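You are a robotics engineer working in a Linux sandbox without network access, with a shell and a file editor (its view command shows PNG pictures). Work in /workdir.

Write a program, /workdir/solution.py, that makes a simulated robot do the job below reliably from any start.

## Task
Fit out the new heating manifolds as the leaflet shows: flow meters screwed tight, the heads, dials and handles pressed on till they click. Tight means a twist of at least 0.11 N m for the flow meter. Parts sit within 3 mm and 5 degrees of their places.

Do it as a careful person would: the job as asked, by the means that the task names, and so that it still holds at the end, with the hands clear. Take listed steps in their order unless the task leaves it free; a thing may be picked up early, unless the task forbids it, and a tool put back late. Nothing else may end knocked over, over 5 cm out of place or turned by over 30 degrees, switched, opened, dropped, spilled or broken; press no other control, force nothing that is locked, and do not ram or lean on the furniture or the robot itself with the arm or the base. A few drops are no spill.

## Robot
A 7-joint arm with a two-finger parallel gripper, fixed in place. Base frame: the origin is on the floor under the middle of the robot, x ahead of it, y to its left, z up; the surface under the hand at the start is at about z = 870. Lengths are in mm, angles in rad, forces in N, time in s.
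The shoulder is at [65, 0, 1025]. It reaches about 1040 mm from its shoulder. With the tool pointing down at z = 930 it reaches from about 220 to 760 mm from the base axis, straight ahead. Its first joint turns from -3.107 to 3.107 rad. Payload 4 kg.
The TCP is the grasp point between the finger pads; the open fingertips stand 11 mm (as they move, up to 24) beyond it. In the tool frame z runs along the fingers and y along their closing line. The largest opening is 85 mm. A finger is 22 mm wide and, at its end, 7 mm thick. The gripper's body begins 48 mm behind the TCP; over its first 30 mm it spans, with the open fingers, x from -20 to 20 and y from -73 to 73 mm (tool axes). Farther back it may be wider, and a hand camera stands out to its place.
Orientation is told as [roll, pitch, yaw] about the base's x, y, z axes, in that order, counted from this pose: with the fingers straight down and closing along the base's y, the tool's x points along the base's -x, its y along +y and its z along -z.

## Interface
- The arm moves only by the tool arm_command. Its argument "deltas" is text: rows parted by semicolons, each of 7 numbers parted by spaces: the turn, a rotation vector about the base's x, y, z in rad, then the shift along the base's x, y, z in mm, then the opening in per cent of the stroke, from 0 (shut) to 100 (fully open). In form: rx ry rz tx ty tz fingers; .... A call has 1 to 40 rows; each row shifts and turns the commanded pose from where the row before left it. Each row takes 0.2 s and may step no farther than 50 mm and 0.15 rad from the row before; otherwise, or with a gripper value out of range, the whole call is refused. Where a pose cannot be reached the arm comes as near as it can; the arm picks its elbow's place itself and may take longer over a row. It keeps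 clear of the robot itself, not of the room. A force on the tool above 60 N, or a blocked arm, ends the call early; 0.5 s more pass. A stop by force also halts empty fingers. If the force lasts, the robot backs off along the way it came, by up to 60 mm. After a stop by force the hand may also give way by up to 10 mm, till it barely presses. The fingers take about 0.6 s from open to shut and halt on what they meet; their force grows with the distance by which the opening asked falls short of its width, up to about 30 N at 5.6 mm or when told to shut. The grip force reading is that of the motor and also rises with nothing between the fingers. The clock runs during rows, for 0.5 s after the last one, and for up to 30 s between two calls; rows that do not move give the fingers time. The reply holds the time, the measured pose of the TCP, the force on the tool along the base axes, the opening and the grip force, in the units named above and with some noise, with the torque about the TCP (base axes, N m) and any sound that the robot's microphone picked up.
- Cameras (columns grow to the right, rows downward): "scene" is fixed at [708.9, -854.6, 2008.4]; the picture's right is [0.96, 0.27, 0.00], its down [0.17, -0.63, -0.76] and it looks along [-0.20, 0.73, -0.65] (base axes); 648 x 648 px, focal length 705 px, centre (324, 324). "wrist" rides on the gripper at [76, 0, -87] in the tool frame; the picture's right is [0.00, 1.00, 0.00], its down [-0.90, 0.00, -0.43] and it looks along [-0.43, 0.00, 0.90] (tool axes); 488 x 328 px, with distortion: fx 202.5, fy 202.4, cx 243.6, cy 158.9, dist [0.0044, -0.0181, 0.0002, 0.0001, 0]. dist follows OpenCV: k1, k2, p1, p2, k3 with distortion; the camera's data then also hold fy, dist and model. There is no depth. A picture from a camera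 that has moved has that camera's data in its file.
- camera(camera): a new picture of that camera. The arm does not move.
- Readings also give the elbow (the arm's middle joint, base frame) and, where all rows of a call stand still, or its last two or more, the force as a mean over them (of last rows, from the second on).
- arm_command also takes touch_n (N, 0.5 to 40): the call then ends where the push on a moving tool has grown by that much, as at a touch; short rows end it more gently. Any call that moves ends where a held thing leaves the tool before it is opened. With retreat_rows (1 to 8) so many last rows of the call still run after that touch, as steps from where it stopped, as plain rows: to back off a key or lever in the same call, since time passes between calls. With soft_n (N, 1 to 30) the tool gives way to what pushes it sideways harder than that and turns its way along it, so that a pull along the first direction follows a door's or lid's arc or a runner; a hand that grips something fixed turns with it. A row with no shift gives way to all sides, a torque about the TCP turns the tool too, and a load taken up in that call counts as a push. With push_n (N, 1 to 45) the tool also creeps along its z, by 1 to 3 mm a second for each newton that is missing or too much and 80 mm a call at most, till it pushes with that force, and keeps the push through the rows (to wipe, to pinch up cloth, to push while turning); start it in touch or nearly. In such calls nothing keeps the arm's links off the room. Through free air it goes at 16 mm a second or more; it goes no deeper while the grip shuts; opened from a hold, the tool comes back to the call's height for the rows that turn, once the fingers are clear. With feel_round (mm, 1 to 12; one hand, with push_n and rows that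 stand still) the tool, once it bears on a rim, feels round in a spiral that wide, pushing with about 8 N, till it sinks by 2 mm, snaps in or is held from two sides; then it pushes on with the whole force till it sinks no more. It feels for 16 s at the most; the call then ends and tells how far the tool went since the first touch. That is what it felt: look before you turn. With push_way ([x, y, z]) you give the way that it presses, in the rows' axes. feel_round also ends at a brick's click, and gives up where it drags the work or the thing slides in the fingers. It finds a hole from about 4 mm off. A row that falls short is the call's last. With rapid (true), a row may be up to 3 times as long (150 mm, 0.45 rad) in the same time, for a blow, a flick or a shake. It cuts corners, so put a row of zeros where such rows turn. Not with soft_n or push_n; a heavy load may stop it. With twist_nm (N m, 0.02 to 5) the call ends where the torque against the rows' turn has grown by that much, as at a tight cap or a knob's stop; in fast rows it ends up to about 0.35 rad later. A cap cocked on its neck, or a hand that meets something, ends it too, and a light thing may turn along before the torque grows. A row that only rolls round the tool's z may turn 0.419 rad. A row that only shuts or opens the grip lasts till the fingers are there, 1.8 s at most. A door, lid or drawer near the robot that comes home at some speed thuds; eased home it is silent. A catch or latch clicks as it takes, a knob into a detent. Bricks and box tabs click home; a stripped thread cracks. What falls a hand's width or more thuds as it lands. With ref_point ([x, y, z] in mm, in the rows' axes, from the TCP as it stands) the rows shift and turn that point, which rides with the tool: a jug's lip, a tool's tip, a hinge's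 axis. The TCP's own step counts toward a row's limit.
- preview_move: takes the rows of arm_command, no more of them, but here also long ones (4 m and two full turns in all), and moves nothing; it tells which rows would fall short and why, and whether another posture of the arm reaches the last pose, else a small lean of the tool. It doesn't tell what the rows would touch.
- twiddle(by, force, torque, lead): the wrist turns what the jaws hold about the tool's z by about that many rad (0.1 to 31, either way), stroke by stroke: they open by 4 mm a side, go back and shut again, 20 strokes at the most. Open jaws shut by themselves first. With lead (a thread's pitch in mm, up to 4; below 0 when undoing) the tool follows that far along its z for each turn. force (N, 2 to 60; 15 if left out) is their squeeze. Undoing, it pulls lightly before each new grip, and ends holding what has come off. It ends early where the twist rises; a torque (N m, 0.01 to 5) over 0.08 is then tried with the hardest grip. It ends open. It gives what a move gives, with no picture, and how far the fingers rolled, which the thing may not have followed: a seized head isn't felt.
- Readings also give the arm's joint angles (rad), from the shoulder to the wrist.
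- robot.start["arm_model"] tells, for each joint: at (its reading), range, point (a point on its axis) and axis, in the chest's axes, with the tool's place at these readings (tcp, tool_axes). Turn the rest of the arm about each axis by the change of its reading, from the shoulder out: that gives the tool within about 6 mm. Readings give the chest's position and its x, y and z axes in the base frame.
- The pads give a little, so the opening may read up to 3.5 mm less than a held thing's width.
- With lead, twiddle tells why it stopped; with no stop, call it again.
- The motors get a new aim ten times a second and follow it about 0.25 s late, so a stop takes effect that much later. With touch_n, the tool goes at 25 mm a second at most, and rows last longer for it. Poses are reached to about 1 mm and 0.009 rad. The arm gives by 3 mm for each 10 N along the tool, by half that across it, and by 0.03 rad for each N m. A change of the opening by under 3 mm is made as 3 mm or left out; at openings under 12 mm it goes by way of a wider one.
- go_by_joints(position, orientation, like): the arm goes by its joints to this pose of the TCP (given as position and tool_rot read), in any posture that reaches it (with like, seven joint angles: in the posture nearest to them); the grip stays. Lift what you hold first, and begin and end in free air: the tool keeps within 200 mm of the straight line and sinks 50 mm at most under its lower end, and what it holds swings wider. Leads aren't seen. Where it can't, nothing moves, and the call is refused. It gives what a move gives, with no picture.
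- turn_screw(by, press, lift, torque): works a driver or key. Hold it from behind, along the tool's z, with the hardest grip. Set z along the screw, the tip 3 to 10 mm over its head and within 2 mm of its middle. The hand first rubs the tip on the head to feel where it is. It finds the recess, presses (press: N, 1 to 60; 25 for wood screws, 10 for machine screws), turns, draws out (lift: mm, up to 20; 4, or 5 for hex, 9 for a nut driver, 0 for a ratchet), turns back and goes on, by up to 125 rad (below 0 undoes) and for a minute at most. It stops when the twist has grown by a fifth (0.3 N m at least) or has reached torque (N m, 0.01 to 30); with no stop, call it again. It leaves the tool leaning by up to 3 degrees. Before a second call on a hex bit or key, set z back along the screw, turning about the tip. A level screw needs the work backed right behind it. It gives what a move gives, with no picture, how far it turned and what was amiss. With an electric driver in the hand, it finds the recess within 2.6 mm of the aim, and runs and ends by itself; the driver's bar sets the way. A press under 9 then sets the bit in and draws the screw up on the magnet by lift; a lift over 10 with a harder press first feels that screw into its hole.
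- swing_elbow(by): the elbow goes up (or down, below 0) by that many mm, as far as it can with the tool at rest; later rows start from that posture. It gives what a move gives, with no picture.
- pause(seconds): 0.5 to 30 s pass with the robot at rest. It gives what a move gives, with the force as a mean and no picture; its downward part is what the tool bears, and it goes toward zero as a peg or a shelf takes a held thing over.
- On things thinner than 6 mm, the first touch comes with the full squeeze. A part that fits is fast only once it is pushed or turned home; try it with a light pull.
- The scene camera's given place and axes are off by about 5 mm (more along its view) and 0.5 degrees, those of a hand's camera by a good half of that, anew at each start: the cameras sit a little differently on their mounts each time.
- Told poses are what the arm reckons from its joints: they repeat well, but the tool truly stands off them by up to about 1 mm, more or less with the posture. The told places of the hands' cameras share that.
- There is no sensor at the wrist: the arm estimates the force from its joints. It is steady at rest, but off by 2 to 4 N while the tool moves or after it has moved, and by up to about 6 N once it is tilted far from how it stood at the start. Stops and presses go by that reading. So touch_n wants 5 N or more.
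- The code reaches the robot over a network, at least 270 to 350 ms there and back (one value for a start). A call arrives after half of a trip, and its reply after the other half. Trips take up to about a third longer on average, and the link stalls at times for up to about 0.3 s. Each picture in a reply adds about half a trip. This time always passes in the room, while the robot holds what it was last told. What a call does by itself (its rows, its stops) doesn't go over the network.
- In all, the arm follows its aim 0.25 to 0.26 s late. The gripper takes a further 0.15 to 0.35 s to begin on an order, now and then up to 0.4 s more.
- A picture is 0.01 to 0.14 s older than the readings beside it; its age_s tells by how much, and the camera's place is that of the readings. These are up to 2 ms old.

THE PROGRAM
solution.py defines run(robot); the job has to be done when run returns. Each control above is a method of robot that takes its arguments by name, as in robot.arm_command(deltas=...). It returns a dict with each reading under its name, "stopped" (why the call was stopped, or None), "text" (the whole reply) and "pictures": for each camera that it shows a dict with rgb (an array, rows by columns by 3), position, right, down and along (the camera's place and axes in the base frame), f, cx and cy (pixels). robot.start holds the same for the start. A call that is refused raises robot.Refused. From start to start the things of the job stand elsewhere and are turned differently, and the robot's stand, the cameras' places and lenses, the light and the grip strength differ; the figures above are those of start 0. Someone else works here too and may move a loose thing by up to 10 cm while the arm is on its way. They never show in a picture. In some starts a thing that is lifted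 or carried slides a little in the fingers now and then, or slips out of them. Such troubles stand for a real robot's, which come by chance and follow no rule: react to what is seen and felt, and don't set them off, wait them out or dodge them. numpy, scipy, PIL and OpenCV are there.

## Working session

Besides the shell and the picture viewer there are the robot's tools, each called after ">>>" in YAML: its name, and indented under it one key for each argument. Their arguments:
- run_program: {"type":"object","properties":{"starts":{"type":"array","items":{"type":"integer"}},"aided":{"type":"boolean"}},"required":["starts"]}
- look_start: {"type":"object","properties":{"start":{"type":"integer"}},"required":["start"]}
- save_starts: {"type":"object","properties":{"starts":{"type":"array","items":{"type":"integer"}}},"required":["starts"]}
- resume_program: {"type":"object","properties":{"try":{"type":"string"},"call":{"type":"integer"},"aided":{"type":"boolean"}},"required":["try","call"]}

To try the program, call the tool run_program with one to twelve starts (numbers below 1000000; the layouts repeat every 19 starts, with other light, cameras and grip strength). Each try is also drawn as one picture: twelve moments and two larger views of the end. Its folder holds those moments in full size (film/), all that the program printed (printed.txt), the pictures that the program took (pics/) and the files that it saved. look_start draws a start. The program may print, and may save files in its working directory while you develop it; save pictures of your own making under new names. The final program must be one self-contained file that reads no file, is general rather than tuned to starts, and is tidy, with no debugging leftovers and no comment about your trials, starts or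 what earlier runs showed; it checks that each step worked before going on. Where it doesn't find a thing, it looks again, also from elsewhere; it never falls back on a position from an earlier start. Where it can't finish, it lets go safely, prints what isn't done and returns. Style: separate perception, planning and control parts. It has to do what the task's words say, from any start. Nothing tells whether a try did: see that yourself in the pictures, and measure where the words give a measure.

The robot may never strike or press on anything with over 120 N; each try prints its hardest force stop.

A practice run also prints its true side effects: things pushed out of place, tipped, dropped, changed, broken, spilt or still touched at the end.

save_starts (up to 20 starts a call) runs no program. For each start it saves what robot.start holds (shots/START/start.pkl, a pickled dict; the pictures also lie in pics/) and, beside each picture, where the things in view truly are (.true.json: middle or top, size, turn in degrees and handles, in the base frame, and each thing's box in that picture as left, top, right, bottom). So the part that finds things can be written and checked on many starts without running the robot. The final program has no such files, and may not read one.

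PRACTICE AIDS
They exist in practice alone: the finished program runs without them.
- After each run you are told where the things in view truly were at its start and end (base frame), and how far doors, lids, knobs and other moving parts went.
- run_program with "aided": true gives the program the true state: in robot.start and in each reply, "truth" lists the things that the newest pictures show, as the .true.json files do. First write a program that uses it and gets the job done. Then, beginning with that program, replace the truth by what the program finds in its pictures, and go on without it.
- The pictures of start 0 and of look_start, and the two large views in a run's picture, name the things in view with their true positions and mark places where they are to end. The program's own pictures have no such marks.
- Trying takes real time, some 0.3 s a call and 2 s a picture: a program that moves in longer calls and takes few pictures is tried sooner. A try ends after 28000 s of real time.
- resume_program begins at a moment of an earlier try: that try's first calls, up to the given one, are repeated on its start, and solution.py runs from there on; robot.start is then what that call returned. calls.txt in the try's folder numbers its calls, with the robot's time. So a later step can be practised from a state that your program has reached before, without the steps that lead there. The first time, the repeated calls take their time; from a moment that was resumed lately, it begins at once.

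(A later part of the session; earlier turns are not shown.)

```bash
cd /workdir && sed -n 48,75p dev/src/b_models.py; cat dev/src/d_site.py
```

```text
BENCH_LEVEL = 870.0
BENCH_TOP = box((0, 900), (-2000, 2000), (-60, 0), 'wood')
BENCH_DEPTH = 376.0     # as far as the knobs of the drawers at its back
DRAWERS = box((BENCH_DEPTH + 33, 900), (-2000, 2000), (0, 900), 'any')
KNOB_ROWS = [box((BENCH_DEPTH, BENCH_DEPTH + 35), (-2000, 2000), heights, 'any')
             for heights in ((15, 43), (97, 125), (179, 207), (260, 900))]

# --- The parts. A part's z runs up from the end that goes on the manifold.


@dataclass(frozen=True, eq=False)
class Waist:
    """A stretch of a part that the pads can take between them."""
    width: float
    low: float
    high: float
    across: tuple = (1, 0, 0)
    flat: float = 0.0       # the breadth of its faces; none where it is round
    cost: float = 0.0


@dataclass(frozen=True, eq=False)
class Kind:
    name: str
    solids: list
    signs: tuple            # the colours by which it is spotted
    middle: float           # the height of the middle of what shows most
    tilts: tuple            # the angles, in degrees, at which it can rest, the usual one first


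# =============================================================================
# Perception: the manifolds, the block and the bench
# =============================================================================

def manifold_landmarks():
    """Layers of (colour, height, spots): each spot is (x, y, weight) in the manifold frame."""
    brass = [(x, y, 1) for x, y, _ in FLOW_PORTS + RETURN_PORTS]
    brass += [(x, y - 25, -0.5) for x, y, _ in FLOW_PORTS + RETURN_PORTS]
    valves = [(x, y, 1) for x in (-BAR, BAR) for y in (35, 55, 75, 95, -278)]
    valves += [(x - 30, y, 0.7) for x, y, _ in FLOW_PORTS]
    valves += [(x, y, -0.7) for x in (-90, 0, 90) for y in (35, 65, 95)]
    valves += [(x, y, -0.7) for x in (-BAR, BAR) for y in (-30, 125, -305)]
    plate = [(x, y, 0.3) for x in (-75, 0, 75) for y in range(-290, 100, 25)]
    plate += [(x, y, -0.3) for x in (-110, 115) for y in range(-290, 100, 25)]
    plate += [(x, y, -0.3) for x in range(-75, 76, 25) for y in (-325, 125)]
    return [('brass', 70, brass), ('brass', 42, valves), ('dark', 12, plate)]


def search_layers(views, layers, middle, span, yaws, cell):
    """Slides a flat pattern over the bench. Returns (score, pose) for each yaw, best first."""
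    margin = int(max(norm(np.array(spots)[:, :2]).max() for _, _, spots in layers) / cell) + 2
    half = int(span / cell)
    offsets = np.arange(-half - margin, half + margin + 1) * cell
    grid = np.stack(np.meshgrid(offsets + middle[0], offsets + middle[1]), -1)
    maps = []
    for colour, height, _ in layers:
        points = np.dstack([grid, np.full(grid.shape[:2], BENCH_LEVEL + height)])
        maps.append(cv2.GaussianBlur(mosaic(views, colour, points)[0], (0, 0), 7 / cell))
    results = []
    for yaw in yaws:
        score, spin = 0, turn(Z, yaw)[:2, :2]
        for image, (_, _, spots) in zip(maps, layers):
            for x, y, weight in spots:
                column, row = np.round(spin @ (x, y) / cell).astype(int) + margin
                score = score + weight * image[row:row + 2 * half + 1, column:column + 2 * half + 1]
        row, column = np.unravel_index(score.argmax(), score.shape)
        place = grid[row + margin, column + margin]
        results.append((score[row, column], pose((*place, BENCH_LEVEL)) @ turn(Z, yaw)))
    return sorted(results, key=lambda result: -result[0])


def spot_manifold(views):
    """Rough poses of the manifolds anywhere within reach, the likeliest first."""
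    found = search_layers(views, manifold_landmarks(), (100, 0), 900, circle(90), 6)
    kept = []
    for score, T in found:
        if all(norm(T[:3, 3] - other[:3, 3]) > 60 or T[:3, 0] @ other[:3, 0] < 0.9
               for _, other in kept):
            kept.append((score, T))
    return kept[:4]


def block_landmarks():
    holes = [(x, y, 1) for x, y, _ in WIDE_HOLES + NARROW_HOLES]
    blanks = [(x, y, -0.3) for x in (-46, 0, 46) for y in (0, 30, 60, 95)]
    blanks += [(x, y, -0.3) for x in (-69, -23, 23, 69) for y in (30, 95)]
    face = [(x, y, 0.3) for x, y, _ in blanks]
    return [('hollow', 26, holes + blanks), ('wood', 26, face)]


# A ring is a centre, the picture layer that shows it, and bands of (from, to, weight) in radius.
PORT_BANDS = ((5.5, 8.3, -1.0), (9.3, 13.5, 1.6), (14.5, 17.0, -0.6))
POCKET_BANDS = ((1.0, 4.2, -1.0), (5.0, 8.7, 1.6), (9.5, 12.0, -0.6))
MANIFOLD_RINGS = ([(port, 'gleam', PORT_BANDS) for port in FLOW_PORTS + RETURN_PORTS]
                  + [(pocket, 'gleam', POCKET_BANDS) for pocket in POCKETS.values()])
BLOCK_RINGS = [(hole, 'light', ((bore / 2 - 2.5, bore / 2, -1.0), (bore / 2, bore / 2 + 2.5, 1.0)))
               for holes, bore in ((WIDE_HOLES, WIDE_BORE), (NARROW_HOLES, NARROW_BORE))
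               for hole in holes]


def find_ring(view, centre, layer, bands, reach):
    """Where a level ring shows within `reach` of a point: (point, strength), or None."""
    cell, outer = 0.4, bands[-1][1]
    slope = angle_between(view.eye - centre, Z)
    rim = view.project(centre + heading(circle(12)) * outer)
    if slope > 0.9 or view.scale(centre) < 0.55 or view.read(view.open_sight, rim).min() < 1:
        return None
    size, margin = int(outer / cell) + 1, int(reach / cell) + 1
    steps = np.arange(-size - margin, size + margin + 1) * cell
    grid = np.dstack([*np.meshgrid(steps, steps), np.zeros((len(steps),) * 2)])
    patch = view.read(view.layer(layer), view.project(centre + grid))
    radius = norm(grid[margin:-margin, margin:-margin])
    kernel = 0
    for low, high, weight in bands:
        band = ramp(radius, low - cell, low + cell) * ramp(radius, high + cell, high - cell)
        kernel = kernel + weight * band / band.sum()
    match = cv2.matchTemplate(patch, kernel.astype(np.float32), cv2.TM_CCORR)
    row, column = np.unravel_index(match.argmax(), match.shape)
    if not (0 < row < 2 * margin and 0 < column < 2 * margin):
        return None
    offset = [column + peak(*match[row, column - 1:column + 2]) - margin,
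              row + peak(*match[row - 1:row + 2, column]) - margin, 0]
    return centre + np.array(offset) * cell, match[row, column]


def calibrate(views, places, ring_sets):
    """Fits the places of things with rings on them, and the seat of the hand's camera.

    Returns the places, the camera's correction and how many rings each thing agrees with.
    """
    def unpack(x):
        moves = [nudged(T, np.r_[step[:3], 0, 0, step[3] / 200])
                 for T, step in zip(places, x[6:].reshape(-1, 4))]
        return moves, pose(x[:3], rotation_by(x[3:6] / 200))

    def misses(x):
        moves, correction = unpack(x)
        return np.concatenate([
            (view.project(apply(moves[k], centres), view.told @ correction) - pixels) * trust
            for view, k, centres, pixels, trust in sightings])

    def residuals(x):
        return np.r_[misses(x).ravel(), x[:6] / 20, x[8::4] / 3]

    x = np.zeros(6 + 4 * len(places))
    for reach, spread in ((11, 2.0), (5, 0.7), (2.5, 0.4)):
        moves, correction = unpack(x)
        sightings = []
        for view, (k, rings) in itertools.product(views, enumerate(ring_sets)):
            view.correct(correction)
            found = [(ring[0], find_ring(view, apply(moves[k], ring[0]), *ring[1:], reach))
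                     for ring in rings]
            found = [(centre, view.project(hit[0])) for centre, hit in found if hit and hit[1] > 0.3]
            if found:
                trust = 1.0 if rings[0][1] == 'light' else 0.6
                sightings.append((view, k, *map(np.array, zip(*found)), trust))
        if not sightings:
            return places, np.eye(4), [0] * len(places)
        x = least_squares(residuals, x, loss='cauchy', f_scale=spread).x
    moves, correction = unpack(x)
    for view in views:
        view.correct(correction)
    owners = np.concatenate([[k] * len(centres) for _, k, centres, _, _ in sightings])
    return moves, correction, np.bincount(owners[norm(misses(x)) < 0.7], minlength=len(places))


def find_bench(views, manifold):
    """The bench's frame, from its front edge, which runs roughly along the manifolds."""
    edge = [(side * x, y, side) for x in (3, 8) for side in (-1, 1) for y in range(-600, 601, 20)]
    yaws = yaw_of(manifold) + np.linspace(-0.06, 0.06, 25)
    middle = apply(manifold, PLATE.pose[:3, 3])
    bench = search_layers(views, [('wood', 0, edge)], middle - 140 * manifold[:3, 0], 50, yaws, 2)[0][1]
    return bench @ pose(apply(inverse(bench), middle) * Y)


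def bench_grid(bench, cell):
    """Points all over the stretch of the bench that the arm can reach."""
    x, y = np.meshgrid(np.arange(0, BENCH_DEPTH + 20, cell), np.arange(-700, 701, cell))
    return apply(bench, np.dstack([x, y, 0 * x]))


def find_clutter(views, site):
    """Posts that stand for foreign things. A dark patch too wide for a tool is taken for a mat."""
    cell = 4.0
    grid = bench_grid(site.bench, cell)
    known = site.fixtures() + site.part_solids()
    dark = (mosaic(views, 'dark', grid)[0] > 0.4) & (clearance(known, grid) > 25)
    labels, count = ndimage.label(ndimage.binary_opening(dark, np.ones((5, 5))))
    posts = []
    for patch in (grid[labels == label] for label in range(1, count + 1)):
        middle = patch.mean(0)
        if 1500 < len(patch) * cell ** 2 < 12000 and clearance(site.fixtures(), middle, 200.0) > 150:
            width = 2 * norm(patch - middle).max()
            posts.append(post(width, BENCH_LEVEL, BENCH_LEVEL + 75, 'any', middle[:2]))
    return posts


def find_bare(views, site):
    """Spots on the bench with nothing but wood, or loose parts, round them."""
    cell = 10.0
    grid = bench_grid(site.bench, cell)
    bare = (mosaic(views, 'wood', grid)[0] > 0.5) | (clearance(site.part_solids(), grid) < 30)
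    bare = ndimage.uniform_filter(bare.astype(float), 11, mode='constant') > 0.85
    return grid[::2, 7::2][bare[::2, 7::2]]


class Site:
    """Where everything on the bench is, as far as it is known."""

    def __init__(self):
        self.manifold = self.bench = self.block = None
        self.clutter = []
        self.parts = []
        self.bare = np.zeros((0, 3))

    def place(self, manifold):
        """Notes where the manifolds are; until it is measured, the bench is guessed from that."""
        self.manifold = manifold
        self.bench = manifold @ pose(PLATE.pose[:3, 3] * Y - 130 * X)

    @property
    def loose(self):
        return [part for part in self.parts if not part.fitted]

    def wanted(self):
        """The kinds of which some are still to be fitted."""
        return [kind for kind, count in STOCK.items()
                if sum(part.fitted and part.kind is kind for part in self.parts) < count]

    def furniture(self):
        return moved([BENCH_TOP, DRAWERS] + KNOB_ROWS, self.bench)

    def fixtures(self):
        block = [] if self.block is None else [BLOCK.moved(self.block)]
        return moved(MANIFOLD, self.manifold) + block + self.clutter

    def part_solids(self, without=()):
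        return [solid for part in self.parts if part not in without for solid in part.solids]

    def obstacles(self, without=()):
        return self.furniture() + self.fixtures() + self.part_solids(without)

    def scenery(self, without=()):
        """What a camera sees; the rows of knobs are mostly gaps, so they hide nothing."""
        return moved([BENCH_TOP, DRAWERS], self.bench) + self.fixtures() + self.part_solids(without)

    def skyline(self):
        """Few and plain solids that cover everything."""
        top = max([80.0] + [apply(part.pose, part.kind.hull)[:, 2].max() - BENCH_LEVEL
                            for part in self.parts if part.fitted])
        return (moved([BENCH_TOP, box((BENCH_DEPTH, 900), (-2000, 2000), (0, 900)),
                       box((-20, 900), (-2000, 2000), (0, 80))], self.bench)
                + [box((-66, 66), (-262, 96), (0, top)).moved(self.manifold)])

    def floor(self, points):
        """The height of the bench, the plate or the block under each point."""
        level = np.full(points.shape[:-1], BENCH_LEVEL)
        for slab in (PLATE.moved(self.manifold), BLOCK.moved(self.block)):
            local = np.abs(slab.local(points))
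            over = (local[..., 0] < slab.half[0]) & (local[..., 1] < slab.half[1])
            level = np.where(over, slab.pose[2, 3] + slab.half[2], level)
        return level

    def rest(self, kind, spots, yaws, tilt):
        """Poses in which a part rests at this tilt with its middle over these spots."""
        leaning = turn(X, tilt) @ pose(-kind.pivot)
        height = self.floor(spots) - apply(leaning, kind.hull)[:, 2].min()
        return pose(spots * (1, 1, 0) + Z * height[..., None]) @ turn(Z, yaws) @ leaning

    def stands(self, kind):
        """Poses in which a part stands in a hole of the block."""
        return np.array([self.block @ pose(hole - Z * kind.shoulder) for hole in kind.holes])
```

```bash
cd /workdir && cat dev/src/e_parts.py
```

```text
# =============================================================================
# Perception: the parts
# =============================================================================

LOOKALIKES = {'red': ('red', 'any'), 'white': ('white', 'steel', 'any'),
              'blue': ('blue', 'any'), 'brass': ('brass', 'any')}


class Evidence:
    """What a picture says for or against each paint, apart from what known things explain."""

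    def __init__(self, view, known):
        self.view = view
        self.votes = (2 * np.moveaxis(view.paints, -1, 0) - 1).astype(np.float16)
        self.depth = np.where(view.open_sight > 0, np.float32(np.inf), np.float32(0))
        self.explain(known, 'any')

    def explain(self, solids, elsewhere=''):
        depth, number = self.view.render(solids)
        self.depth = np.minimum(self.depth, depth)
        colours = [solid.colour for solid in solids] + [elsewhere]
        for votes, paint in zip(self.votes, PAINTS):
            alike = np.uint8([colour in LOOKALIKES[paint] for colour in colours])[number]
            alike = cv2.dilate(alike, np.ones((3, 3), np.uint8)) > 0
            votes[alike] = np.minimum(votes[alike], 0)

    def cells(self, pixels):
        columns, rows = np.moveaxis(np.rint(pixels).astype(int), -1, 0)
        return np.clip(rows, 0, self.depth.shape[0] - 1), np.clip(columns, 0, self.depth.shape[1] - 1)

    def depth_at(self, pixels):
        return self.depth[self.cells(pixels)]

    def sample(self, points, paints):
        """The votes at these points, and whether the points are in sight."""
        rows, columns = self.cells(self.view.project(points))
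        in_sight = self.depth[rows, columns] > norm(points - self.view.eye) - 2
        return self.votes[paints, rows, columns].astype(float), in_sight

    def worth(self, point):
        """How much this picture counts for what lies round a point."""
        pixel = self.view.project(point)
        inside = np.all((pixel > -10) & (pixel < np.add(self.view.lens.size[::-1], 10)))
        return inside * min(self.view.scale(point), 1.2) ** 2 * unit(self.view.eye - point)[2]


def weigh(kind, poses, evidence):
    """For each pose: the area that the pictures bear out, the area in sight and the whole area.

    `evidence` holds pairs of a weight and a picture's evidence. What a part hides of
    itself is allowed for only where a single pose is weighed.
    """
    points, normals, paints = kind.patches
    places = apply(poses, points)
    sums = 0
    for weight, picture in evidence:
        toward = unit(apply(inverse(poses), picture.view.eye) - kind.pivot)
        areas = weight * np.maximum(toward @ normals.T, 0)
        if len(poses) == 1:
            areas *= ~hidden(kind.solids, apply(inverse(poses[0]), picture.view.eye), points)
        votes, in_sight = picture.sample(places, paints)
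        sums = sums + np.stack([areas * in_sight * votes, areas * in_sight, areas]).sum(-1)
    return sums


def best_pictures(evidence, point, count=4):
    """The pictures that show a place best, with weights that add up to one."""
    around = point + np.vstack([heading(circle(6)) * 14, Z * 8])
    worths = np.array([picture.worth(point) * picture.sample(around, 0)[1].mean()
                       for picture in evidence])
    order = [i for i in np.argsort(-worths)[:count] if worths[i] > max(0.05, 0.15 * worths.max())]
    return [(worths[i] / worths[order].sum(), evidence[i]) for i in order]


def guess_poses(kinds, seed, pictures, site):
    """The likeliest kinds and rough poses of a part near a seed."""
    random = np.random.default_rng(0)

    def rank(kind, tilt, states):
        poses = site.rest(kind, seed + states * (1, 1, 0), states[:, 2], np.radians(tilt))
        gain, seen, _ = weigh(kind, poses, pictures)
        gain -= 0.05 * seen * (tilt != kind.tilts[0])
        order = np.argsort(-gain)
        return gain[order[0]], kind, poses[order[0]], tilt, states[order]

    guesses = []
    for kind in kinds:
        size = max(solid.half[0] for solid in kind.solids)
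        for tilt in kind.tilts:
            plain = kind.round and tilt % 180 == 0
            rings = ((0.3, 6), (0.6, 12), (0.9, 12)) if plain else ((0.55, 6),)
            offsets = np.vstack([np.zeros(3)] + [heading(circle(n)) * r * size for r, n in rings])
            guesses.append(rank(kind, tilt, np.vstack([offsets + Z * yaw
                                                       for yaw in circle(1 if plain else 12)])))
    for spread in (1.0, 0.8, 0.6, 0.4, 0.25):
        best = max(guess[0] for guess in guesses)
        guesses = [guess for guess in guesses if guess[0] >= best - spread * (0.6 * abs(best) + 100)]
        for i, (_, kind, _, tilt, states) in enumerate(guesses):
            elite = states[:int(6 * spread) + 1]
            noise = random.normal(size=(36, 3)) * spread * (4.5, 4.5, 0.2)
            guesses[i] = rank(kind, tilt, np.vstack([elite, elite[np.arange(36) % len(elite)] + noise]))
    guesses = [guess[:3] for guess in guesses]
    guesses += [(weigh(kind, T[None], pictures)[0, 0], kind, T) for kind in kinds
                for T in site.stands(kind) if norm((T[:3, 3] - seed)[:2]) < 30]
    guesses.sort(key=lambda guess: -guess[0])
    return [(kind, T) for gain, kind, T in guesses[:3] if gain > max(0.55 * guesses[0][0], 10)]


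def seeds(evidence, site):
    """Places on the bench with paint that nothing known explains, as (paints, point)."""
    cell = 4.0
    grid = bench_grid(site.bench, cell)
    grid[..., 2] = site.floor(grid) + 20
    total, count = 0, 0.05
    for picture in evidence:
        votes, in_sight = picture.sample(grid, np.arange(len(PAINTS))[:, None, None])
        weight = in_sight * picture.view.scale(grid) ** 2 * unit(picture.view.eye - grid)[..., 2] ** 4
        total, count = total + weight * np.maximum(votes, 0), count + weight
    shares = ndimage.gaussian_filter(total / count, (0, 6 / cell, 6 / cell))
    nearby = ndimage.maximum_filter(shares, (1, 9, 9)) > 0.12
    shares[PAINTS.index('brass')] *= 0.45
    share = shares.max(0)
    peaks = np.argwhere((share == ndimage.maximum_filter(share, 5)) & (share > 0.1))
    for row, column in sorted(peaks, key=lambda cell: -share[tuple(cell)]):
        yield set(itertools.compress(PAINTS, nearby[:, row, column])), grid[row, column]


def trace_edges(kind, T, picture, reach):
    """Searches a picture for the edges of a part within `reach` pixels of where they should be.

    Returns points in the part's frame, the normals in the picture, where along them
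    the edges are, how clear each is (0 to 1), and which way along them is outward.
    """
    view, solids = picture.view, moved(kind.solids, T)
    spacing = max(1.5, 2.0 / view.scale(T[:3, 3]))
    points, tangents, insets = map(np.vstack, zip(*[solid.edges(view.eye, spacing) for solid in solids]))
    pixels = view.project(points)
    normals = unit(view.project(points + 0.1 * tangents) - pixels)[:, ::-1] * (1, -1)
    distances = norm(points - view.eye)
    keep = cast(solids, view.eye, unit(points - view.eye))[0] > distances - 0.3
    for side in (-2, 2):
        keep &= picture.depth_at(pixels + side * normals) > distances - 4
    paints = np.array([PAINTS.index(s.colour) if s.colour in PAINTS else -1 for s in solids] + [-1])
    before, after = (paints[cast(solids, view.eye, view.rays(pixels + side * normals))[1]]
                     for side in (-0.5, 0.5))
    keep &= before != after
    points, normals, before, after = (a[keep] for a in (points + insets, normals, before, after))
    pixels = view.project(points)

    steps = np.arange(-reach - 2, reach + 2.1, 0.5)
    lines = pixels[:, None] + steps[:, None] * normals[:, None]
    rgb, shares = view.read(view.smooth, lines), view.read(view.paints, lines)
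    shares = np.concatenate([shares, np.zeros_like(shares[..., :1])], -1)
    each = np.arange(len(points))
    fall = shares[each, :, before] - shares[each, :, after]
    fall = (fall[:, :-6] + fall[:, 1:-5] - fall[:, 5:-1] - fall[:, 6:]) / 2
    change = norm(rgb[:, 4:-2] - rgb[:, 2:-4]) / (norm(rgb[:, 3:-3]) + 30)
    steps = steps[3:-3]
    response = change * np.clip(fall + 0.1, 0, 0.7) * np.exp(-0.7 * (steps / reach) ** 2)
    best = response[:, 1:-1].argmax(1) + 1
    found = steps[best] + 0.5 * peak(*(change[each, best + i] for i in (-1, 0, 1)))
    return (apply(inverse(T), points), normals, np.sum(pixels * normals, 1) + found,
            ramp(response[each, best], 0.005, 0.04), 1.0 * (after < 0) - (before < 0))


def fit_outline(kind, T, pictures, leeway, axes=np.eye(3), reaches=(4, 3, 2, 1.5)):
    """Fits a part's pose to its edges. Returns the pose and the share of edges that agree.

    `leeway` is how far the pose may be off, along and about the given axes. A seventh
    unknown is by how many pixels blur and glare make the part look swollen.
    """
    stiffness = block_diag(axes, axes, 1).T / np.r_[leeway, 0.25][:, None]
    prior = stiffness.T @ stiffness
    probes = np.vstack([np.zeros(6), np.diag([0.1] * 3 + [0.003] * 3)])
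    step, agreed = np.zeros(7), 0.0
    for reach in reaches:
        poses = nudged(T, step[:6] + probes, kind.pivot)
        traces = []
        for picture in pictures:
            points, normals, places, *rest = trace_edges(kind, poses[0], picture, reach)
            traces.append((places - np.sum(picture.view.project(apply(poses, points)) * normals, -1), *rest))
        misses, clearness, outward = map(np.hstack, zip(*traces))
        if len(clearness) < 12:
            return T, 0.0
        slopes = np.vstack([(misses[0] - misses[1:]) / np.diag(probes[1:])[:, None], outward]).T
        miss, change = misses[0] - step[6] * outward, np.zeros(7)
        for _ in range(5):
            left = miss - slopes @ change
            weighted = slopes.T * 0.5 * clearness / (1 + (left / (0.35 * reach)) ** 2)
            change = np.linalg.solve(weighted @ slopes + prior, weighted @ miss - prior @ step)
        step += change
        agreed = np.mean(clearness * (np.abs(left) < 1))
    return nudged(T, step[:6], kind.pivot), agreed


def fit_resting(kind, T, evidence, site):
    """Refines the pose of a part that rests on something. Also tells how many edges agree."""
    pictures = [picture for _, picture in best_pictures(evidence, apply(T, kind.pivot))]
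    if not pictures:
        return T, 0.0
    rise, lean = (2.5, 0.07) if len(pictures) > 1 else (1.0, 0.03)
    T, agreed = fit_outline(kind, T, pictures, (8, 8, rise, lean, lean, 0.3))
    tilt = min(np.radians(kind.tilts), key=lambda tilt: abs(tilt - angle_between(T[:3, 2], Z)))
    for plain in [*site.stands(kind), site.rest(kind, apply(T, kind.pivot), yaw_of(T), tilt)]:
        if norm(apply(plain, kind.pivot) - apply(T, kind.pivot)) < 5 \
                and angle_between(plain[:3, 2], T[:3, 2]) < 0.16:
            plain, plainly = fit_outline(kind, plain, pictures, (8, 8, 0.15, 0.002, 0.002, 0.3),
                                         reaches=(2.5, 1.5))
            if plainly > 0.9 * agreed:
                return plain, max(plainly, agreed)
    return T, agreed


def appraise(part, evidence):
    """The area that the pictures bear out, its share of what is in sight, and the share in sight."""
    pictures = best_pictures(evidence, part.middle)
    if not pictures:
        return 0.0, 0.0, 0.0
    gain, seen, whole = weigh(part.kind, part.pose[None], pictures)[:, 0]
    return gain, gain / (seen + 0.05 * whole), seen / whole


def spot_parts(evidence, site, hints=()):
    """Parts that show in the pictures and are not known yet. Hints are parts seen there before."""
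    found = []
    for paints, seed in seeds(evidence, site):
        pictures = best_pictures(evidence, seed)
        taken = [solid for part in found for solid in part.solids]
        kinds = [kind for kind in site.wanted() if paints & set(kind.signs)]
        if not pictures or not kinds or clearance(taken, seed) < 6:
            continue
        guesses = guess_poses(kinds, seed, pictures, site)
        guesses += [(hint.kind, hint.pose) for hint in hints
                    if hint.kind in kinds and clearance(hint.solids, seed) < 10]
        options = []
        for kind, T in guesses:
            part = Part(kind, *fit_resting(kind, T, evidence, site))
            gain, share, in_sight = appraise(part, evidence)
            others = site.fixtures() + site.part_solids() + taken
            buried = np.mean(clearance(others, apply(part.pose, kind.skin[kind.skin[:, 2] > 14])) < -3)
            if share > 0.05 and part.merit > 0.36 and in_sight > 0.3 and buried < 0.15:
                options.append((gain * part.merit ** 2, part))
        if options:
            found.append(max(options, key=lambda option: option[0])[1])
            for picture in evidence:
                picture.explain(found[-1].solids)
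    return found


def review(views, site):
    """Brings the loose parts of the site in line with new pictures."""
    loose = site.loose
    evidence = [Evidence(view, site.scenery(loose)) for view in views]
    doubted = []
    for part in loose:
        others = site.part_solids([part])
        clear = [picture for picture in evidence if picture.worth(part.middle) > 0.1
                 and hidden(others, picture.view.eye, apply(part.pose, part.kind.hull)).mean() < 0.3]
        if clear:
            _, share, in_sight = appraise(part, clear)
            close = max(picture.worth(part.middle) for picture in clear) > 0.5
            if in_sight > 0.6 and (close or share < -0.2):
                doubted.append(part)
    site.parts = [part for part in site.parts if part not in doubted]
    for picture in evidence:
        picture.explain([solid for part in site.loose for solid in part.solids])
    for part in spot_parts(evidence, site, doubted):
        same = [old for old in doubted if old.kind is part.kind and norm(old.middle - part.middle) < 25]
        if same:
            same[0].pose, same[0].merit, part = part.pose, part.merit, same[0]
            doubted.remove(part)
        site.parts.append(part)


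def track(part, views, site):
    """A part's pose refined in new pictures: None if it is not there, unchanged if it is hidden."""
    kind, evidence = part.kind, [Evidence(view, site.scenery([part])) for view in views]
    if appraise(part, evidence[-1:])[2] < 0.3:
        return part.pose
    for chosen in (evidence[-1:], evidence):
        seen = Part(kind, *fit_resting(kind, part.pose, chosen, site))
        if seen.merit < 0.3 or appraise(seen, chosen)[1] < 0 or norm(seen.middle - part.middle) > 6:
            return None
    swing = np.cross(part.pose[:3, 2], seen.pose[:3, 2]) if kind.round else turn_between(part.pose, seen.pose)
    return nudged(part.pose, np.r_[seen.middle - part.middle, swing], kind.pivot)


def fit_in_hand(kind, T, view):
    """The pose of a held part, which may have slid or turned between the pads, and its merit."""
    picture, axes = Evidence(view, []), view.tool[:3, :3]
    slides = np.arange(-12, 13, 2.0)
    steps = np.array([np.r_[axes @ (x, 0, z), axes[:, 1] * angle] for x in slides for z in slides
                      for angle in np.arange(-0.6, 0.61, 0.15)])
    poses = nudged(T, steps, kind.pivot)
    gains = weigh(kind, poses, [(1.0, picture)])[0]
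    fits = [fit_outline(kind, guess, [picture], (3, 0.5, 3, 0.02, 0.1, 0.02), axes, (5, 3, 2, 1.5))
            for guess in (T, poses[gains.argmax()])]
    return fits[1] if fits[1][1] > 1.1 * fits[0][1] + 0.03 else fits[0]
```

```bash
cd /workdir && cat dev/src/g_motion.py dev/src/h_grasp.py
```

```text
# =============================================================================
# Planning: postures, routes and points of view
# =============================================================================

class Kinematics:
    """The arm's geometry, as told at the start."""

    SWIVELS = np.array([0, 0.2, -0.2, 0.45, -0.45, 0.75, -0.75])

    def __init__(self, start):
        model = start['arm_model']
        chest = pose(start['chest position'], np.array(start['chest axes']).T)
        self.at = np.array(model['at'])
        self.points = apply(chest, model['point'])
        self.axes = unit(np.array(model['axis']) @ chest[:3, :3].T)
        tool_axes = Rotation.from_matrix(np.array(model['tool_axes']).T).as_matrix()
        self.tool = chest @ pose(model['tcp'], tool_axes)
        self.low, self.high = np.array(model['range']).T + [[0.07], [-0.07]]
        self.low[3], self.low[5] = 0.2, 0.2
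        self.shoulder = np.array([*self.points[0, :2], self.points[1, 2]])
        chain = np.vstack([self.points[[1, 3, 5]], self.tool[:3, 3]])
        self.upper, self.fore, self.hand = norm(np.diff(chain, axis=0))
        self.column = post(130, 600, self.shoulder[2] + 70, at=self.shoulder[:2])

    def forward(self, joints):
        """The tool's pose, and a point on each joint's axis with that axis."""
        T = np.eye(4)
        points, axes = [], []
        for i, (point, axis) in enumerate(zip(self.points, self.axes)):
            spin = rotation_by(np.multiply.outer(joints[..., i] - self.at[i], axis))
            T = T @ pose(point - spin @ point, spin)
            points.append(apply(T, point))
            axes.append(T[..., :3, :3] @ axis)
        return T @ self.tool, np.stack(points, -2), np.stack(axes, -2)

    def guesses(self, tools):
        """Nearly right postures for each pose, one for each swivel of the elbow."""
        tools = tools[..., None, :, :]
        reach = tools[..., :3, 3] - self.hand * tools[..., :3, 2] - self.shoulder
        length, along = norm(reach)[..., None], unit(reach)
        above = unit(Z - along * along[..., 2:])
        cosine = np.clip((self.upper ** 2 + length ** 2 - self.fore ** 2)
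                         / (2 * self.upper * length), -1, 1)
        swivel = self.SWIVELS[:, None]
        upper = cosine * along + np.sqrt(1 - cosine ** 2) * (
            np.cos(swivel) * above + np.sin(swivel) * np.cross(along, above))
        sign = np.where(np.sum(upper[..., :2] * along[..., :2], -1) < 0, -1, 1)
        q1 = np.arctan2(sign * upper[..., 1], sign * upper[..., 0])
        q2 = sign * np.arccos(np.clip(upper[..., 2], -1, 1))
        axes = (turn(Z, q1) @ turn(Y, q2))[..., :3, :3]
        fore = np.einsum('...ji,...j->...i', axes, unit(reach - self.upper * upper))
        q3, q4 = -np.arctan2(fore[..., 1], fore[..., 0]), np.arccos(np.clip(fore[..., 2], -1, 1))
        axes = axes @ (turn(Z, -q3) @ turn(Y, q4))[..., :3, :3]
        rest = np.swapaxes(axes, -1, -2) @ tools[..., :3, :3] * (-1, -1, 1)
        return np.stack([q1, q2, q3, q4, -np.arctan2(rest[..., 1, 2], rest[..., 0, 2]),
                         np.arccos(np.clip(rest[..., 2, 2], -1, 1)),
                         -np.arctan2(rest[..., 2, 1], -rest[..., 2, 0])], -1)

    def strain(self, joints):
        """How awkward a posture is; infinite beyond the limits."""
        room = np.minimum(joints - self.low, self.high - joints)
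        cost = np.sum(np.maximum(0.3 - room, 0), -1) * 3
        cost = cost + 0.6 * np.abs(joints[..., 2]) + 0.15 * np.abs(joints[..., 4])
        return np.where((room.min(-1) < 0) | (np.abs(joints[..., 2]) > 1.5), np.inf, cost)

    def ease(self, tools):
        """The least strain with which each pose is reached."""
        return self.strain(self.guesses(tools)).min(-1)

    def solve(self, tools, joints):
        """Exact postures near the given ones; not a number where there is none."""
        joints = joints.copy()
        weights = np.array([1, 1, 0.3, 1, 1, 1, 1])
        for _ in range(12):
            now, points, axes = self.forward(joints)
            error = np.concatenate([(tools - now)[..., :3, 3] / 300, turn_between(now, tools)], -1)
            if np.abs(error).max() < 2e-4:
                break
            swings = np.cross(axes, now[..., None, :3, 3] - points) / 300
            jacobian = np.concatenate([swings, axes], -1) * weights[:, None]
            square = np.swapaxes(jacobian, -1, -2) @ jacobian + 2e-4 * np.eye(6)
            step = (jacobian @ np.linalg.solve(square, error[..., None]))[..., 0] * weights
            joints += np.clip(step, -0.3, 0.3)
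        return np.where(np.abs(error).max(-1, keepdims=True) < 1e-3, joints, np.nan)

    def follow(self, tools, near=None):
        """Postures with one swivel for a short run of poses, or None."""
        options = self.guesses(tools)
        cost = self.strain(options).max(0) + 2 * np.abs(np.diff(options, axis=0)).sum(0).max(-1)
        if near is not None:
            cost = cost + 0.1 * np.abs(options[0] - near).max(-1)
        for choice in np.argsort(cost)[:3]:
            if np.isfinite(cost[choice]):
                joints = self.solve(tools, options[:, choice])
                if np.all(np.isfinite(self.strain(joints))) \
                        and np.abs(joints - joints[0]).max() < 1.5:
                    return joints
        return None

    def limbs(self, joints):
        """Centres of balls of about 55 mm radius that cover the arm."""
        tool, points, _ = self.forward(joints)
        elbow, wrist = points[..., 3, :], points[..., 5, :]
        runs = [np.linspace(points[..., 1, :], elbow, 6)[2:], np.linspace(elbow, wrist, 7)[1:],
                [apply(tool, (0, 0, -260))]]
        return np.moveaxis(np.concatenate(runs), 0, -2)


class Router:
    """Finds ways through the free air above the work."""

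    MARGIN = 18.0

    def __init__(self, kinematics, site):
        self.kinematics, self.site = kinematics, site
        self.random = np.random.default_rng(0)

    def room(self, joints, points):
        """Clearance of the arm, and of these points that ride with the tool."""
        tool = self.kinematics.forward(joints)[0]
        limbs = clearance(self.site.furniture(), self.kinematics.limbs(joints), 120.0) - 55
        return np.minimum(self.headroom(tool, points), limbs.min(-1))

    def headroom(self, tools, points):
        solids = self.site.skyline() + [self.kinematics.column]
        return clearance(solids, apply(tools, points), 30.0).min(-1)

    def aloft(self, tool, points):
        """The pose straight above this one from which the arm may swing."""
        tools = shifted(tool, np.outer(np.arange(0, 200, 10), Z))
        roofs = [solid for solid in self.site.skyline() if solid.half[2] < 200]
        clear = clearance(roofs, apply(tools, points), 30.0).min(-1) > self.MARGIN + 2
        return tools[clear.argmax()] if clear.any() else tools[-1]

    def route(self, start, goal, points):
        """Postures between which the joints may turn evenly, or None."""
        ends = self.room(np.array([start, goal]), points)

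        def free(a, b):
            path = np.linspace(a, b, int(np.abs(b - a).max() / 0.05) + 2)
            slack = np.minimum(ends[0] - 3 + 60 * np.abs(path - start).max(1),
                               ends[1] - 3 + 60 * np.abs(path - goal).max(1))
            return np.all(self.room(path, points) >= np.minimum(self.MARGIN, slack))

        if free(start, goal):
            return [goal]
        count = 240
        spread = np.outer(np.linspace(0.1, 1, count), (0.3, 0.6, 0.3, 0.7, 0.8, 0.7, 1))
        vias = start + np.outer(self.random.uniform(0, 1, count), goal - start)
        vias += spread * self.random.normal(size=(count, 7))
        vias = np.clip(vias, self.kinematics.low, self.kinematics.high)
        vias = vias[self.room(vias, points) > self.MARGIN + 5]
        places = self.kinematics.forward(np.vstack([start, goal, vias]))[0][:, :3, 3]
        cost = norm(vias - start) + norm(vias - goal)
        cost += (norm(places[2:] - places[0]) + norm(places[2:] - places[1])) / 150
        cost += np.maximum(-apply(inverse(self.site.bench), places[2:])[:, 0], 0) / 30
        firsts, lasts = [], []
        for via in vias[np.argsort(cost)[:60]]:
            there, onward = free(start, via), free(via, goal)
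            if there and onward:
                return [via, goal]
            firsts += [via] * bool(there)
            lasts += [via] * bool(onward)
        for first, last in itertools.product(firsts[:8], lasts[:8]):
            if free(first, last):
                return [first, last, goal]
        return None

    def outlooks(self, target, distance, joints, points, side=Z, upward=None, blockers=()):
        """Postures from which the hand's camera sees the target, the best first.

        `side` is where the camera had best stand as seen from the target, and
        `upward` the way in which the top of the picture had best point.
        """
        sides = np.vstack([Z] + [Z * np.cos(lean) + heading(circle(12)) * np.sin(lean)
                                 for lean in (0.22, 0.45, 0.7, 0.95)])
        around = target + np.vstack([heading(circle(6)) * 12, Z * 5])
        shut = np.array([hidden(blockers, target + distance * s, around).mean() for s in sides])
        cameras, costs = [], []
        for further, aim in itertools.product((1, 1.25, 1.6), (0, 0.25, 0.5, -0.3)):
            base = pose(target + sides * distance * further, frame(-sides, X + 0.01 * Y))
            cameras.append(base[:, None] @ turn(Z, circle(16)) @ turn(X, -aim))
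            cost = 2.5 * angle_between(sides, side) + 6 * shut + 3 * (further - 1)
            costs.append(np.repeat(cost + 0.5 * abs(aim - 0.15), 16))
        cameras, cost = np.reshape(cameras, (-1, 4, 4)), np.concatenate(costs)
        if upward is not None:
            cost += angle_between(-cameras[:, :3, 1], upward)
        tools = cameras @ inverse(CAMERA_MOUNT)
        options = self.kinematics.guesses(tools)
        efforts = 0.5 * self.kinematics.strain(options) + 0.25 * np.abs(options - joints).max(-1)
        cost += efforts.min(1)
        order = np.argsort(cost)[:np.isfinite(cost).sum()]
        for batch in np.array_split(order, len(order) // 40 + 1):
            batch = batch[self.headroom(tools[batch], points) > self.MARGIN]
            for index in batch:
                posture = self.kinematics.solve(tools[index], options[index, efforts[index].argmin()])
                if np.isfinite(self.kinematics.strain(posture) + posture.sum()) \
                        and self.room(posture, points) > self.MARGIN:
                    yield posture


# =============================================================================
# Planning: grips, and where to take a part with each
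# =============================================================================

@dataclass(frozen=True, eq=False)
class Grip:
    """The tool's pose in a part's frame."""
    tool: np.ndarray
    width: float
    cost: float = 0.0
    fitting: bool = False

    @property
    def slant(self):
        """The angle between the fingers and the way in which the part goes on."""
        return angle_between(self.tool[:3, 2], -Z)

    def cargo(self, kind):
        """Points on the hand and on what it holds, in the tool frame."""
        return np.vstack([hand_points(int(self.width), True)[0], apply(inverse(self.tool), kind.hull)])


def pads_at(spot, approach, across, width, depth, aside=0.0):
    """The tool's pose with a spot between the pads, `depth` behind the fingertips."""
    axes = frame(approach, np.cross(across, approach))
    return pose(spot, axes) @ pose((-aside, 0, depth - fingertip(width)))


@lru_cache(maxsize=None)
def grips_for(kind):
    """Ways to hold a part, apart from turning it about its own axis."""
    grips = []
    for waist, side in itertools.product(kind.waists, (1, -1)):
        across, first = side * np.array(waist.across, float), waist is kind.waists[0]
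        line = np.outer(np.arange(waist.low + 0.5, waist.high), Z)
        face = line + np.outer((-0.4, 0, 0.4), np.cross(across, Z) * waist.flat)[:, None]
        if first:
            grips.append(Grip(pads_at(Z * kind.tips, -Z, across, waist.width, 0), waist.width, 0, True))
        middles = line.mean(0) + np.outer((0,) if len(line) < 25 else (-9, 0, 9), Z)
        depths = (2.5, 4, 5.5, 8) if waist.flat else (3, 6.5, 10.5, 16)
        for middle, slant, depth, aside in itertools.product(
                middles, np.radians(np.arange(0, 181, 15)), depths, (-7, -4, 0, 4, 7)):
            approach = rotation_by(np.abs(across) * slant) @ -Z
            tool = pads_at(middle, approach, across, waist.width, depth, aside)
            x, _, z = apply(inverse(tool), face.reshape(-1, 3)).T
            z = fingertip(waist.width) - z
            inset = np.minimum.reduce([PAD_WIDTH / 2 - np.abs(x), z, PAD_LENGTH - z])
            held = np.sum(ramp(inset, 0, 2) if waist.flat else ramp(inset, 1, 5)) / 3
            if held > 4:
                lever = norm(face.reshape(-1, 3)[inset > 0].mean(0) - kind.pivot)
                fitting = first and slant <= kind.slant and kind is not METER
                grips.append(Grip(tool, waist.width, waist.cost + 12 / held + lever / 40, fitting))
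    length = kind.hull[:, 2].max()
    swings = (0,) if kind.round else np.radians(np.arange(-60, 61, 15))
    for side, swing, depth, aside in itertools.product((Z, -Z), swings, (0.5, 3, 5.5, 10), (-6, 0, 6)):
        tool = pads_at(Z * length / 2, rotation_by(Z * swing) @ -Y, side, length, depth, aside)
        grips.append(Grip(tool, length, 1.0 + 10 / (depth + 3) + abs(aside) / 8))

    def fits(grip):
        points, berths = hand_points(int(grip.width + 2))
        return np.all(clearance(kind.solids, apply(grip.tool, points), 8.0) > berths)

    return [grip for grip in grips if fits(grip)]


@dataclass(eq=False)
class Landing:
    """Where a held part is to go. `manner` is 'fit', 'hole' or 'flat'."""
    pose: np.ndarray
    manner: str
    cost: float
    path: np.ndarray = None
    posture: np.ndarray = None


@dataclass(eq=False)
class Pick:
    """How a part is taken. The path runs from free air, by way of a pose close by, to the grip."""
    grip: Grip
    opening: int
    path: np.ndarray
    way_out: np.ndarray
    posture: np.ndarray
    landing: Landing
    cost: float


def gap_cost(gap):
    """The risk of passing this close to something."""
    return np.where(gap > 0.3, 6 * np.exp(-gap / 2.2), np.inf)


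class Planner:
    """Chooses how to take a part, and where to put it so that it comes nearer to being fitted."""

    TRANSFER = 3.0      # the cost of one more pick
    STANDOFF = 45.0
    RELEASE = 9         # how much wider than a part the fingers open to let it go

    def __init__(self, kinematics, site, router):
        self.kinematics, self.site, self.router = kinematics, site, router

    @staticmethod
    def gaps(solids, tools, opening, coarse=False):
        points, berths = hand_points(int(min(opening, STROKE)), coarse)
        return (clearance(solids, apply(tools, points), 16.0) - berths).min(-1)

    def hazards(self, part):
        """What the hand must keep clear of. Floors are left a little low: fingertips may skim them."""
        return [solid.moved(pose(-3.5 * Z)) if solid.half[0] > 80 and solid.half[2] < 40 else solid
                for solid in self.site.obstacles([part])]

    def tip_heights(self, tools, widths):
        """How far the lowest corner of the fingertips stands over the floor under it."""
        corners = np.array([(x, y, 0) for x in (-11, 11) for y in (-1, 1)], float)
        widths = np.broadcast_to(widths, len(tools))[:, None, None]
        corners = corners * (X + Y * (widths / 2 + 5)) + Z * fingertip(widths)
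        corners = corners @ np.swapaxes(tools[:, :3, :3], 1, 2) + tools[:, None, :3, 3]
        return (corners[..., 2] - self.site.floor(corners)).min(-1)

    def free_spots(self, part):
        """A few bare places on the bench, far from everything and easy to reach, with their costs."""
        spots = self.site.bare
        room = clearance(self.site.obstacles([part])[1:], spots + Z * 15, 110.0)
        radius = norm((spots - self.kinematics.shoulder)[:, :2])
        cost = (110 - room) / 40 + np.abs(radius - 520) / 150 + norm(spots - part.middle) / 900
        chosen = []
        for i in np.argsort(cost):
            if room[i] > 48 and all(norm(spots[i] - spots[j]) > 70 for j in chosen):
                chosen.append(i)
        return spots[chosen[:6]], cost[chosen[:6]]

    def rests(self, part, seat):
        """Poses in which the part could be left, as (poses, manner, costs)."""
        kind, spins = part.kind, turn(Z, circle(24))
        options = [] if seat is None else [((seat.pose @ spins)[::1 if kind.round else 12], 'fit', 0.0)]
        others = self.site.part_solids([part])
        for stand in self.site.stands(kind):
            crowding = 60 - clearance(others, apply(stand, kind.pivot))
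            if crowding < 28:
                options.append((stand @ spins, 'hole', self.TRANSFER + crowding / 15))
        for spot, cost in zip(*self.free_spots(part)):
            shaky = 0 if not kind.holes else 2.5 if kind.solids[0].half[0] > 5 else 5
            options.append((self.site.rest(kind, spot, circle(24), 0), 'flat',
                            self.TRANSFER + 0.4 * cost + shaky))
            lying = self.site.rest(kind, spot, circle(12), np.radians(kind.lying))
            options.append((np.concatenate([lying, lying @ turn(Z, np.pi)]), 'flat',
                            2 * self.TRANSFER + 1.5 + 0.4 * cost))
        poses = np.concatenate([poses for poses, _, _ in options])
        manners = np.concatenate([[manner] * len(poses) for poses, manner, _ in options])
        costs = np.concatenate([[cost] * len(poses) for poses, _, cost in options])
        return poses, manners, costs + np.where(manners == 'fit', 0, self.next_strain(kind, poses))

    def next_strain(self, kind, poses):
        """How awkward it will be to take the part on from each of these rests."""
        slants = np.where(poses[:, 2, 2] > 0.9, 0, np.pi / 4)
        tools = [poses @ turn(Z, spin) @ turn(X, slants) @ pads_at(kind.pivot, -Z, side, 30, 8)
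                 for spin in (0, np.pi) for side in (X, -X)]
        tools = np.array(tools)
        ease = self.kinematics.ease(tools)
        ease[tools[..., 2, 2] > -0.4] = np.inf
        ease += gap_cost(self.gaps(self.site.furniture()[1:], tools, 50, True))
        return ease.min(0)

    def landing(self, part, grip, rests, limit=np.inf):
        """The best place to take a part to in this grip, or None."""
        poses, manners, costs = rests
        tools = poses @ grip.tool
        lean = angle_between(tools[:, :3, 2], -Z)
        costs = costs + 2.5 * np.maximum(lean - 0.7, 0) + 0.3 * lean + 0.4 * (tools[:, 2, 0] < -0.3)
        usable = (costs < limit) & (lean < 1.45) & (np.abs(tools[:, 2, 1]) < 0.2)
        usable &= ((manners != 'fit') | grip.fitting) & (self.tip_heights(tools, grip.width) > 1.2)
        if not usable.any():
            return None
        poses, manners, tools, costs = poses[usable], manners[usable], tools[usable], costs[usable]
        costs = costs + self.kinematics.ease(tools)
        solids, best = self.hazards(part), None
        order = np.argsort(costs)[:np.sum(costs < limit)]
        for batch in np.array_split(order, len(order) // 16 + 1):
            batch = batch[costs[batch] < limit]
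            batch = batch[self.gaps(solids, tools[batch], grip.width + self.RELEASE, True) > 0]
            gaps = self.gaps(solids, tools[batch], grip.width + self.RELEASE)
            for cost, i in sorted(zip(costs[batch] + gap_cost(gaps), batch)):
                if cost < limit:
                    near = shifted(tools[i], Z * (self.STANDOFF - 10))
                    path = np.array([self.router.aloft(near, grip.cargo(part.kind)), near, tools[i]])
                    joints = self.run_in(path, solids, grip.width + self.RELEASE)
                    if joints is not None:
                        best, limit = Landing(poses[i], manners[i], cost, path, joints), cost
        return best

    def run_in(self, path, solids, opening):
        """The posture in which to begin a path, or None if the path can't be run."""
        steps = np.concatenate([np.linspace(path[0], path[1], 4), np.linspace(path[1], path[2], 3)[1:]])
        joints = self.kinematics.follow(steps)
        if joints is None or self.gaps(solids, steps[:-1], opening, True).min() < 0.3:
            return None
        if clearance(solids, self.kinematics.limbs(joints), 80.0).min() < 62:
            return None
        if clearance([self.kinematics.column], apply(steps, hand_points(85, True)[0])).min() < 15:
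            return None
        return joints[0]

    def way_in(self, part, tool, opening, solids):
        """The direction from which the open hand comes best, and the gap on that way."""
        ways = np.array([-tool[:3, 2], Z])
        tools = shifted(tool, ways[:, None] * np.array([7, 15, 25, 36, self.STANDOFF])[:, None])
        gaps = self.gaps(solids, tools, opening).min(1)
        gaps[self.gaps(part.solids, tools, opening).min(1) < 1] = 0
        choice = np.argmax(np.minimum(gaps, 6) + (0.5, 0))
        return ways[choice], gaps[choice]

    def way_out(self, part, tool, width, solids):
        """The direction in which the held part comes free best, and how deep it rubs on that way."""
        if part.tilt < 0.15 and any(norm((part.pose - T)[:3, 3]) < 5 for T in self.site.stands(part.kind)):
            return Z, 0.0
        ways = np.vstack([Z, unit(Z + heading(circle(8)) * 0.5), unit(Z + heading(circle(8)) * 1.3)])
        moves = ways[:, None] * np.array([4, 9, 15, 23, 33, self.STANDOFF])[:, None]
        skin = apply(part.pose, part.kind.skin)
        touching = np.minimum(clearance(solids, skin, 5.0), 1.5)
        rubs = (touching - clearance(solids, skin + moves[:, :, None], 5.0)).max((1, 2))
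        rubs = np.maximum(rubs, 1 - self.gaps(solids, shifted(tool, moves), width, True).min(1))
        choice = np.argmin(np.maximum(rubs, 0) + 2.5 * (1 - ways[:, 2]))
        return ways[choice], max(rubs[choice], 0)

    def pick(self, part, seat):
        """The best way to take a part on toward its seat (or, with none, out of the way), or None."""
        kind, grips = part.kind, grips_for(part.kind)
        rests = self.rests(part, seat)
        solids = self.hazards(part)
        spins = part.pose @ turn(Z, circle(36 if kind.round else 2))
        tools = (spins[:, None] @ np.array([grip.tool for grip in grips])).reshape(-1, 4, 4)
        numbers = np.tile(np.arange(len(grips)), len(spins))
        lean = angle_between(tools[:, :3, 2], -Z)
        usable = (lean < 1.2) & (np.abs(tools[:, 2, 1]) < 0.5)
        widths = np.array([grip.width for grip in grips])[numbers]
        usable[usable] = self.tip_heights(tools[usable], widths[usable]) > 1.2
        tools, numbers, lean = tools[usable], numbers[usable], lean[usable]
        costs = np.array([grip.cost for grip in grips])[numbers] + self.kinematics.ease(tools)
        costs += 2.5 * np.maximum(lean - 0.7, 0) + 0.3 * lean + 2 * np.abs(tools[:, 2, 1])
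        costs += 0.4 * (tools[:, 2, 0] < -0.3)
        for tool in part.shunned:
            costs += 2 * (norm(turn_between(tool, tools)) < 0.3) * (norm((tools - tool)[:, :3, 3]) < 15)
        bounds = costs + np.array([self.least_onward(grip) for grip in grips])[numbers]

        best, limit, landings = None, 30.0, {}
        order = np.argsort(bounds)[:np.sum(bounds < limit)]
        for batch in np.array_split(order, len(order) // 60 + 1):
            options = self.clear_grips(batch[bounds[batch] < limit], tools, numbers, grips, solids)
            for risk, i, opening in sorted(options, key=lambda option: option[0] + bounds[option[1]]):
                if bounds[i] + risk >= limit - 0.1:
                    break
                grip = grips[numbers[i]]
                if grip not in landings:
                    landings[grip] = self.landing(part, grip, rests, limit - grip.cost)
                if landings[grip] is None or costs[i] + risk + landings[grip].cost >= limit - 0.1:
                    continue
                way_in, gap = self.way_in(part, tools[i], opening, solids)
                way_out, rub = self.way_out(part, tools[i], grip.width, solids)
                cost = costs[i] + risk + landings[grip].cost + 0.5 * gap_cost(gap) + 0.6 * rub
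                if cost < limit:
                    near = shifted(tools[i], way_in * self.STANDOFF)
                    path = np.array([self.router.aloft(near, hand_points(opening, True)[0]), near, tools[i]])
                    joints = self.run_in(path, solids, opening)
                    if joints is not None:
                        best = Pick(grip, opening, path, way_out, joints, landings[grip], cost)
                        limit = cost
        return best

    def least_onward(self, grip):
        """A lower bound on the cost of what follows a pick in this grip."""
        if grip.fitting:
            return 0.3 * grip.slant
        standing = self.TRANSFER + 2.5 * max(grip.slant - 0.7, 0) + 0.3 * grip.slant
        return standing if grip.slant < 1.45 else 2 * self.TRANSFER + 1.5

    def clear_grips(self, batch, tools, numbers, grips, solids):
        """Those of a batch of tool poses that touch nothing, as (risk, index, opening)."""
        options = []
        widths = np.array([grips[number].width for number in numbers[batch]])
        for width in set(widths):
            group = batch[widths == width]
            group = group[self.gaps(solids, tools[group], width, True) > 0]
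            shut = self.gaps(solids, tools[group], width)
            group, shut = group[shut > 0.3], shut[shut > 0.3]
            for play, risk in ((16, 0.0), (9, 0.5), (5, 1.8)):
                opening = int(min(width + play, STROKE))
                risks = risk + gap_cost(np.minimum(shut, self.gaps(solids, tools[group], opening)))
                options += [(r, i, opening) for r, i in zip(risks, group) if np.isfinite(r)]
                better = risks > risk + 0.6
                group, shut = group[better], shut[better]
        return options

    def adjusted(self, part, pick, change):
        """The last two poses of a pick's path once the part is known better, or (None, None)."""
        tool = change @ pick.path[2]
        tool = shifted(tool, Z * max(1.2 - self.tip_heights(tool[None], pick.grip.width)[0], 0))
        if self.gaps(self.hazards(part), tool, pick.opening) < -0.7:
            return None, None
        return shifted(tool, (pick.path[1] - pick.path[2])[:3, 3]), tool

    def still_lands(self, part, grip, before, landing):
        """Whether a landing planned for one grip will do for another."""
        tool = landing.pose @ grip.tool
        return grip is before or (
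            norm(turn_between(before.tool, grip.tool)) < 0.2
            and self.gaps(self.hazards(part), tool, grip.width + self.RELEASE) > 0
            and self.tip_heights(tool[None], grip.width)[0] > 0.5
            and np.isfinite(self.kinematics.ease(tool)))

    def way_off(self, part, tool, opening):
        """The shift that draws the open fingers clear of a part."""
        way = self.way_in(part, tool, int(opening), self.hazards(part))[0]
        return way * self.STANDOFF
```

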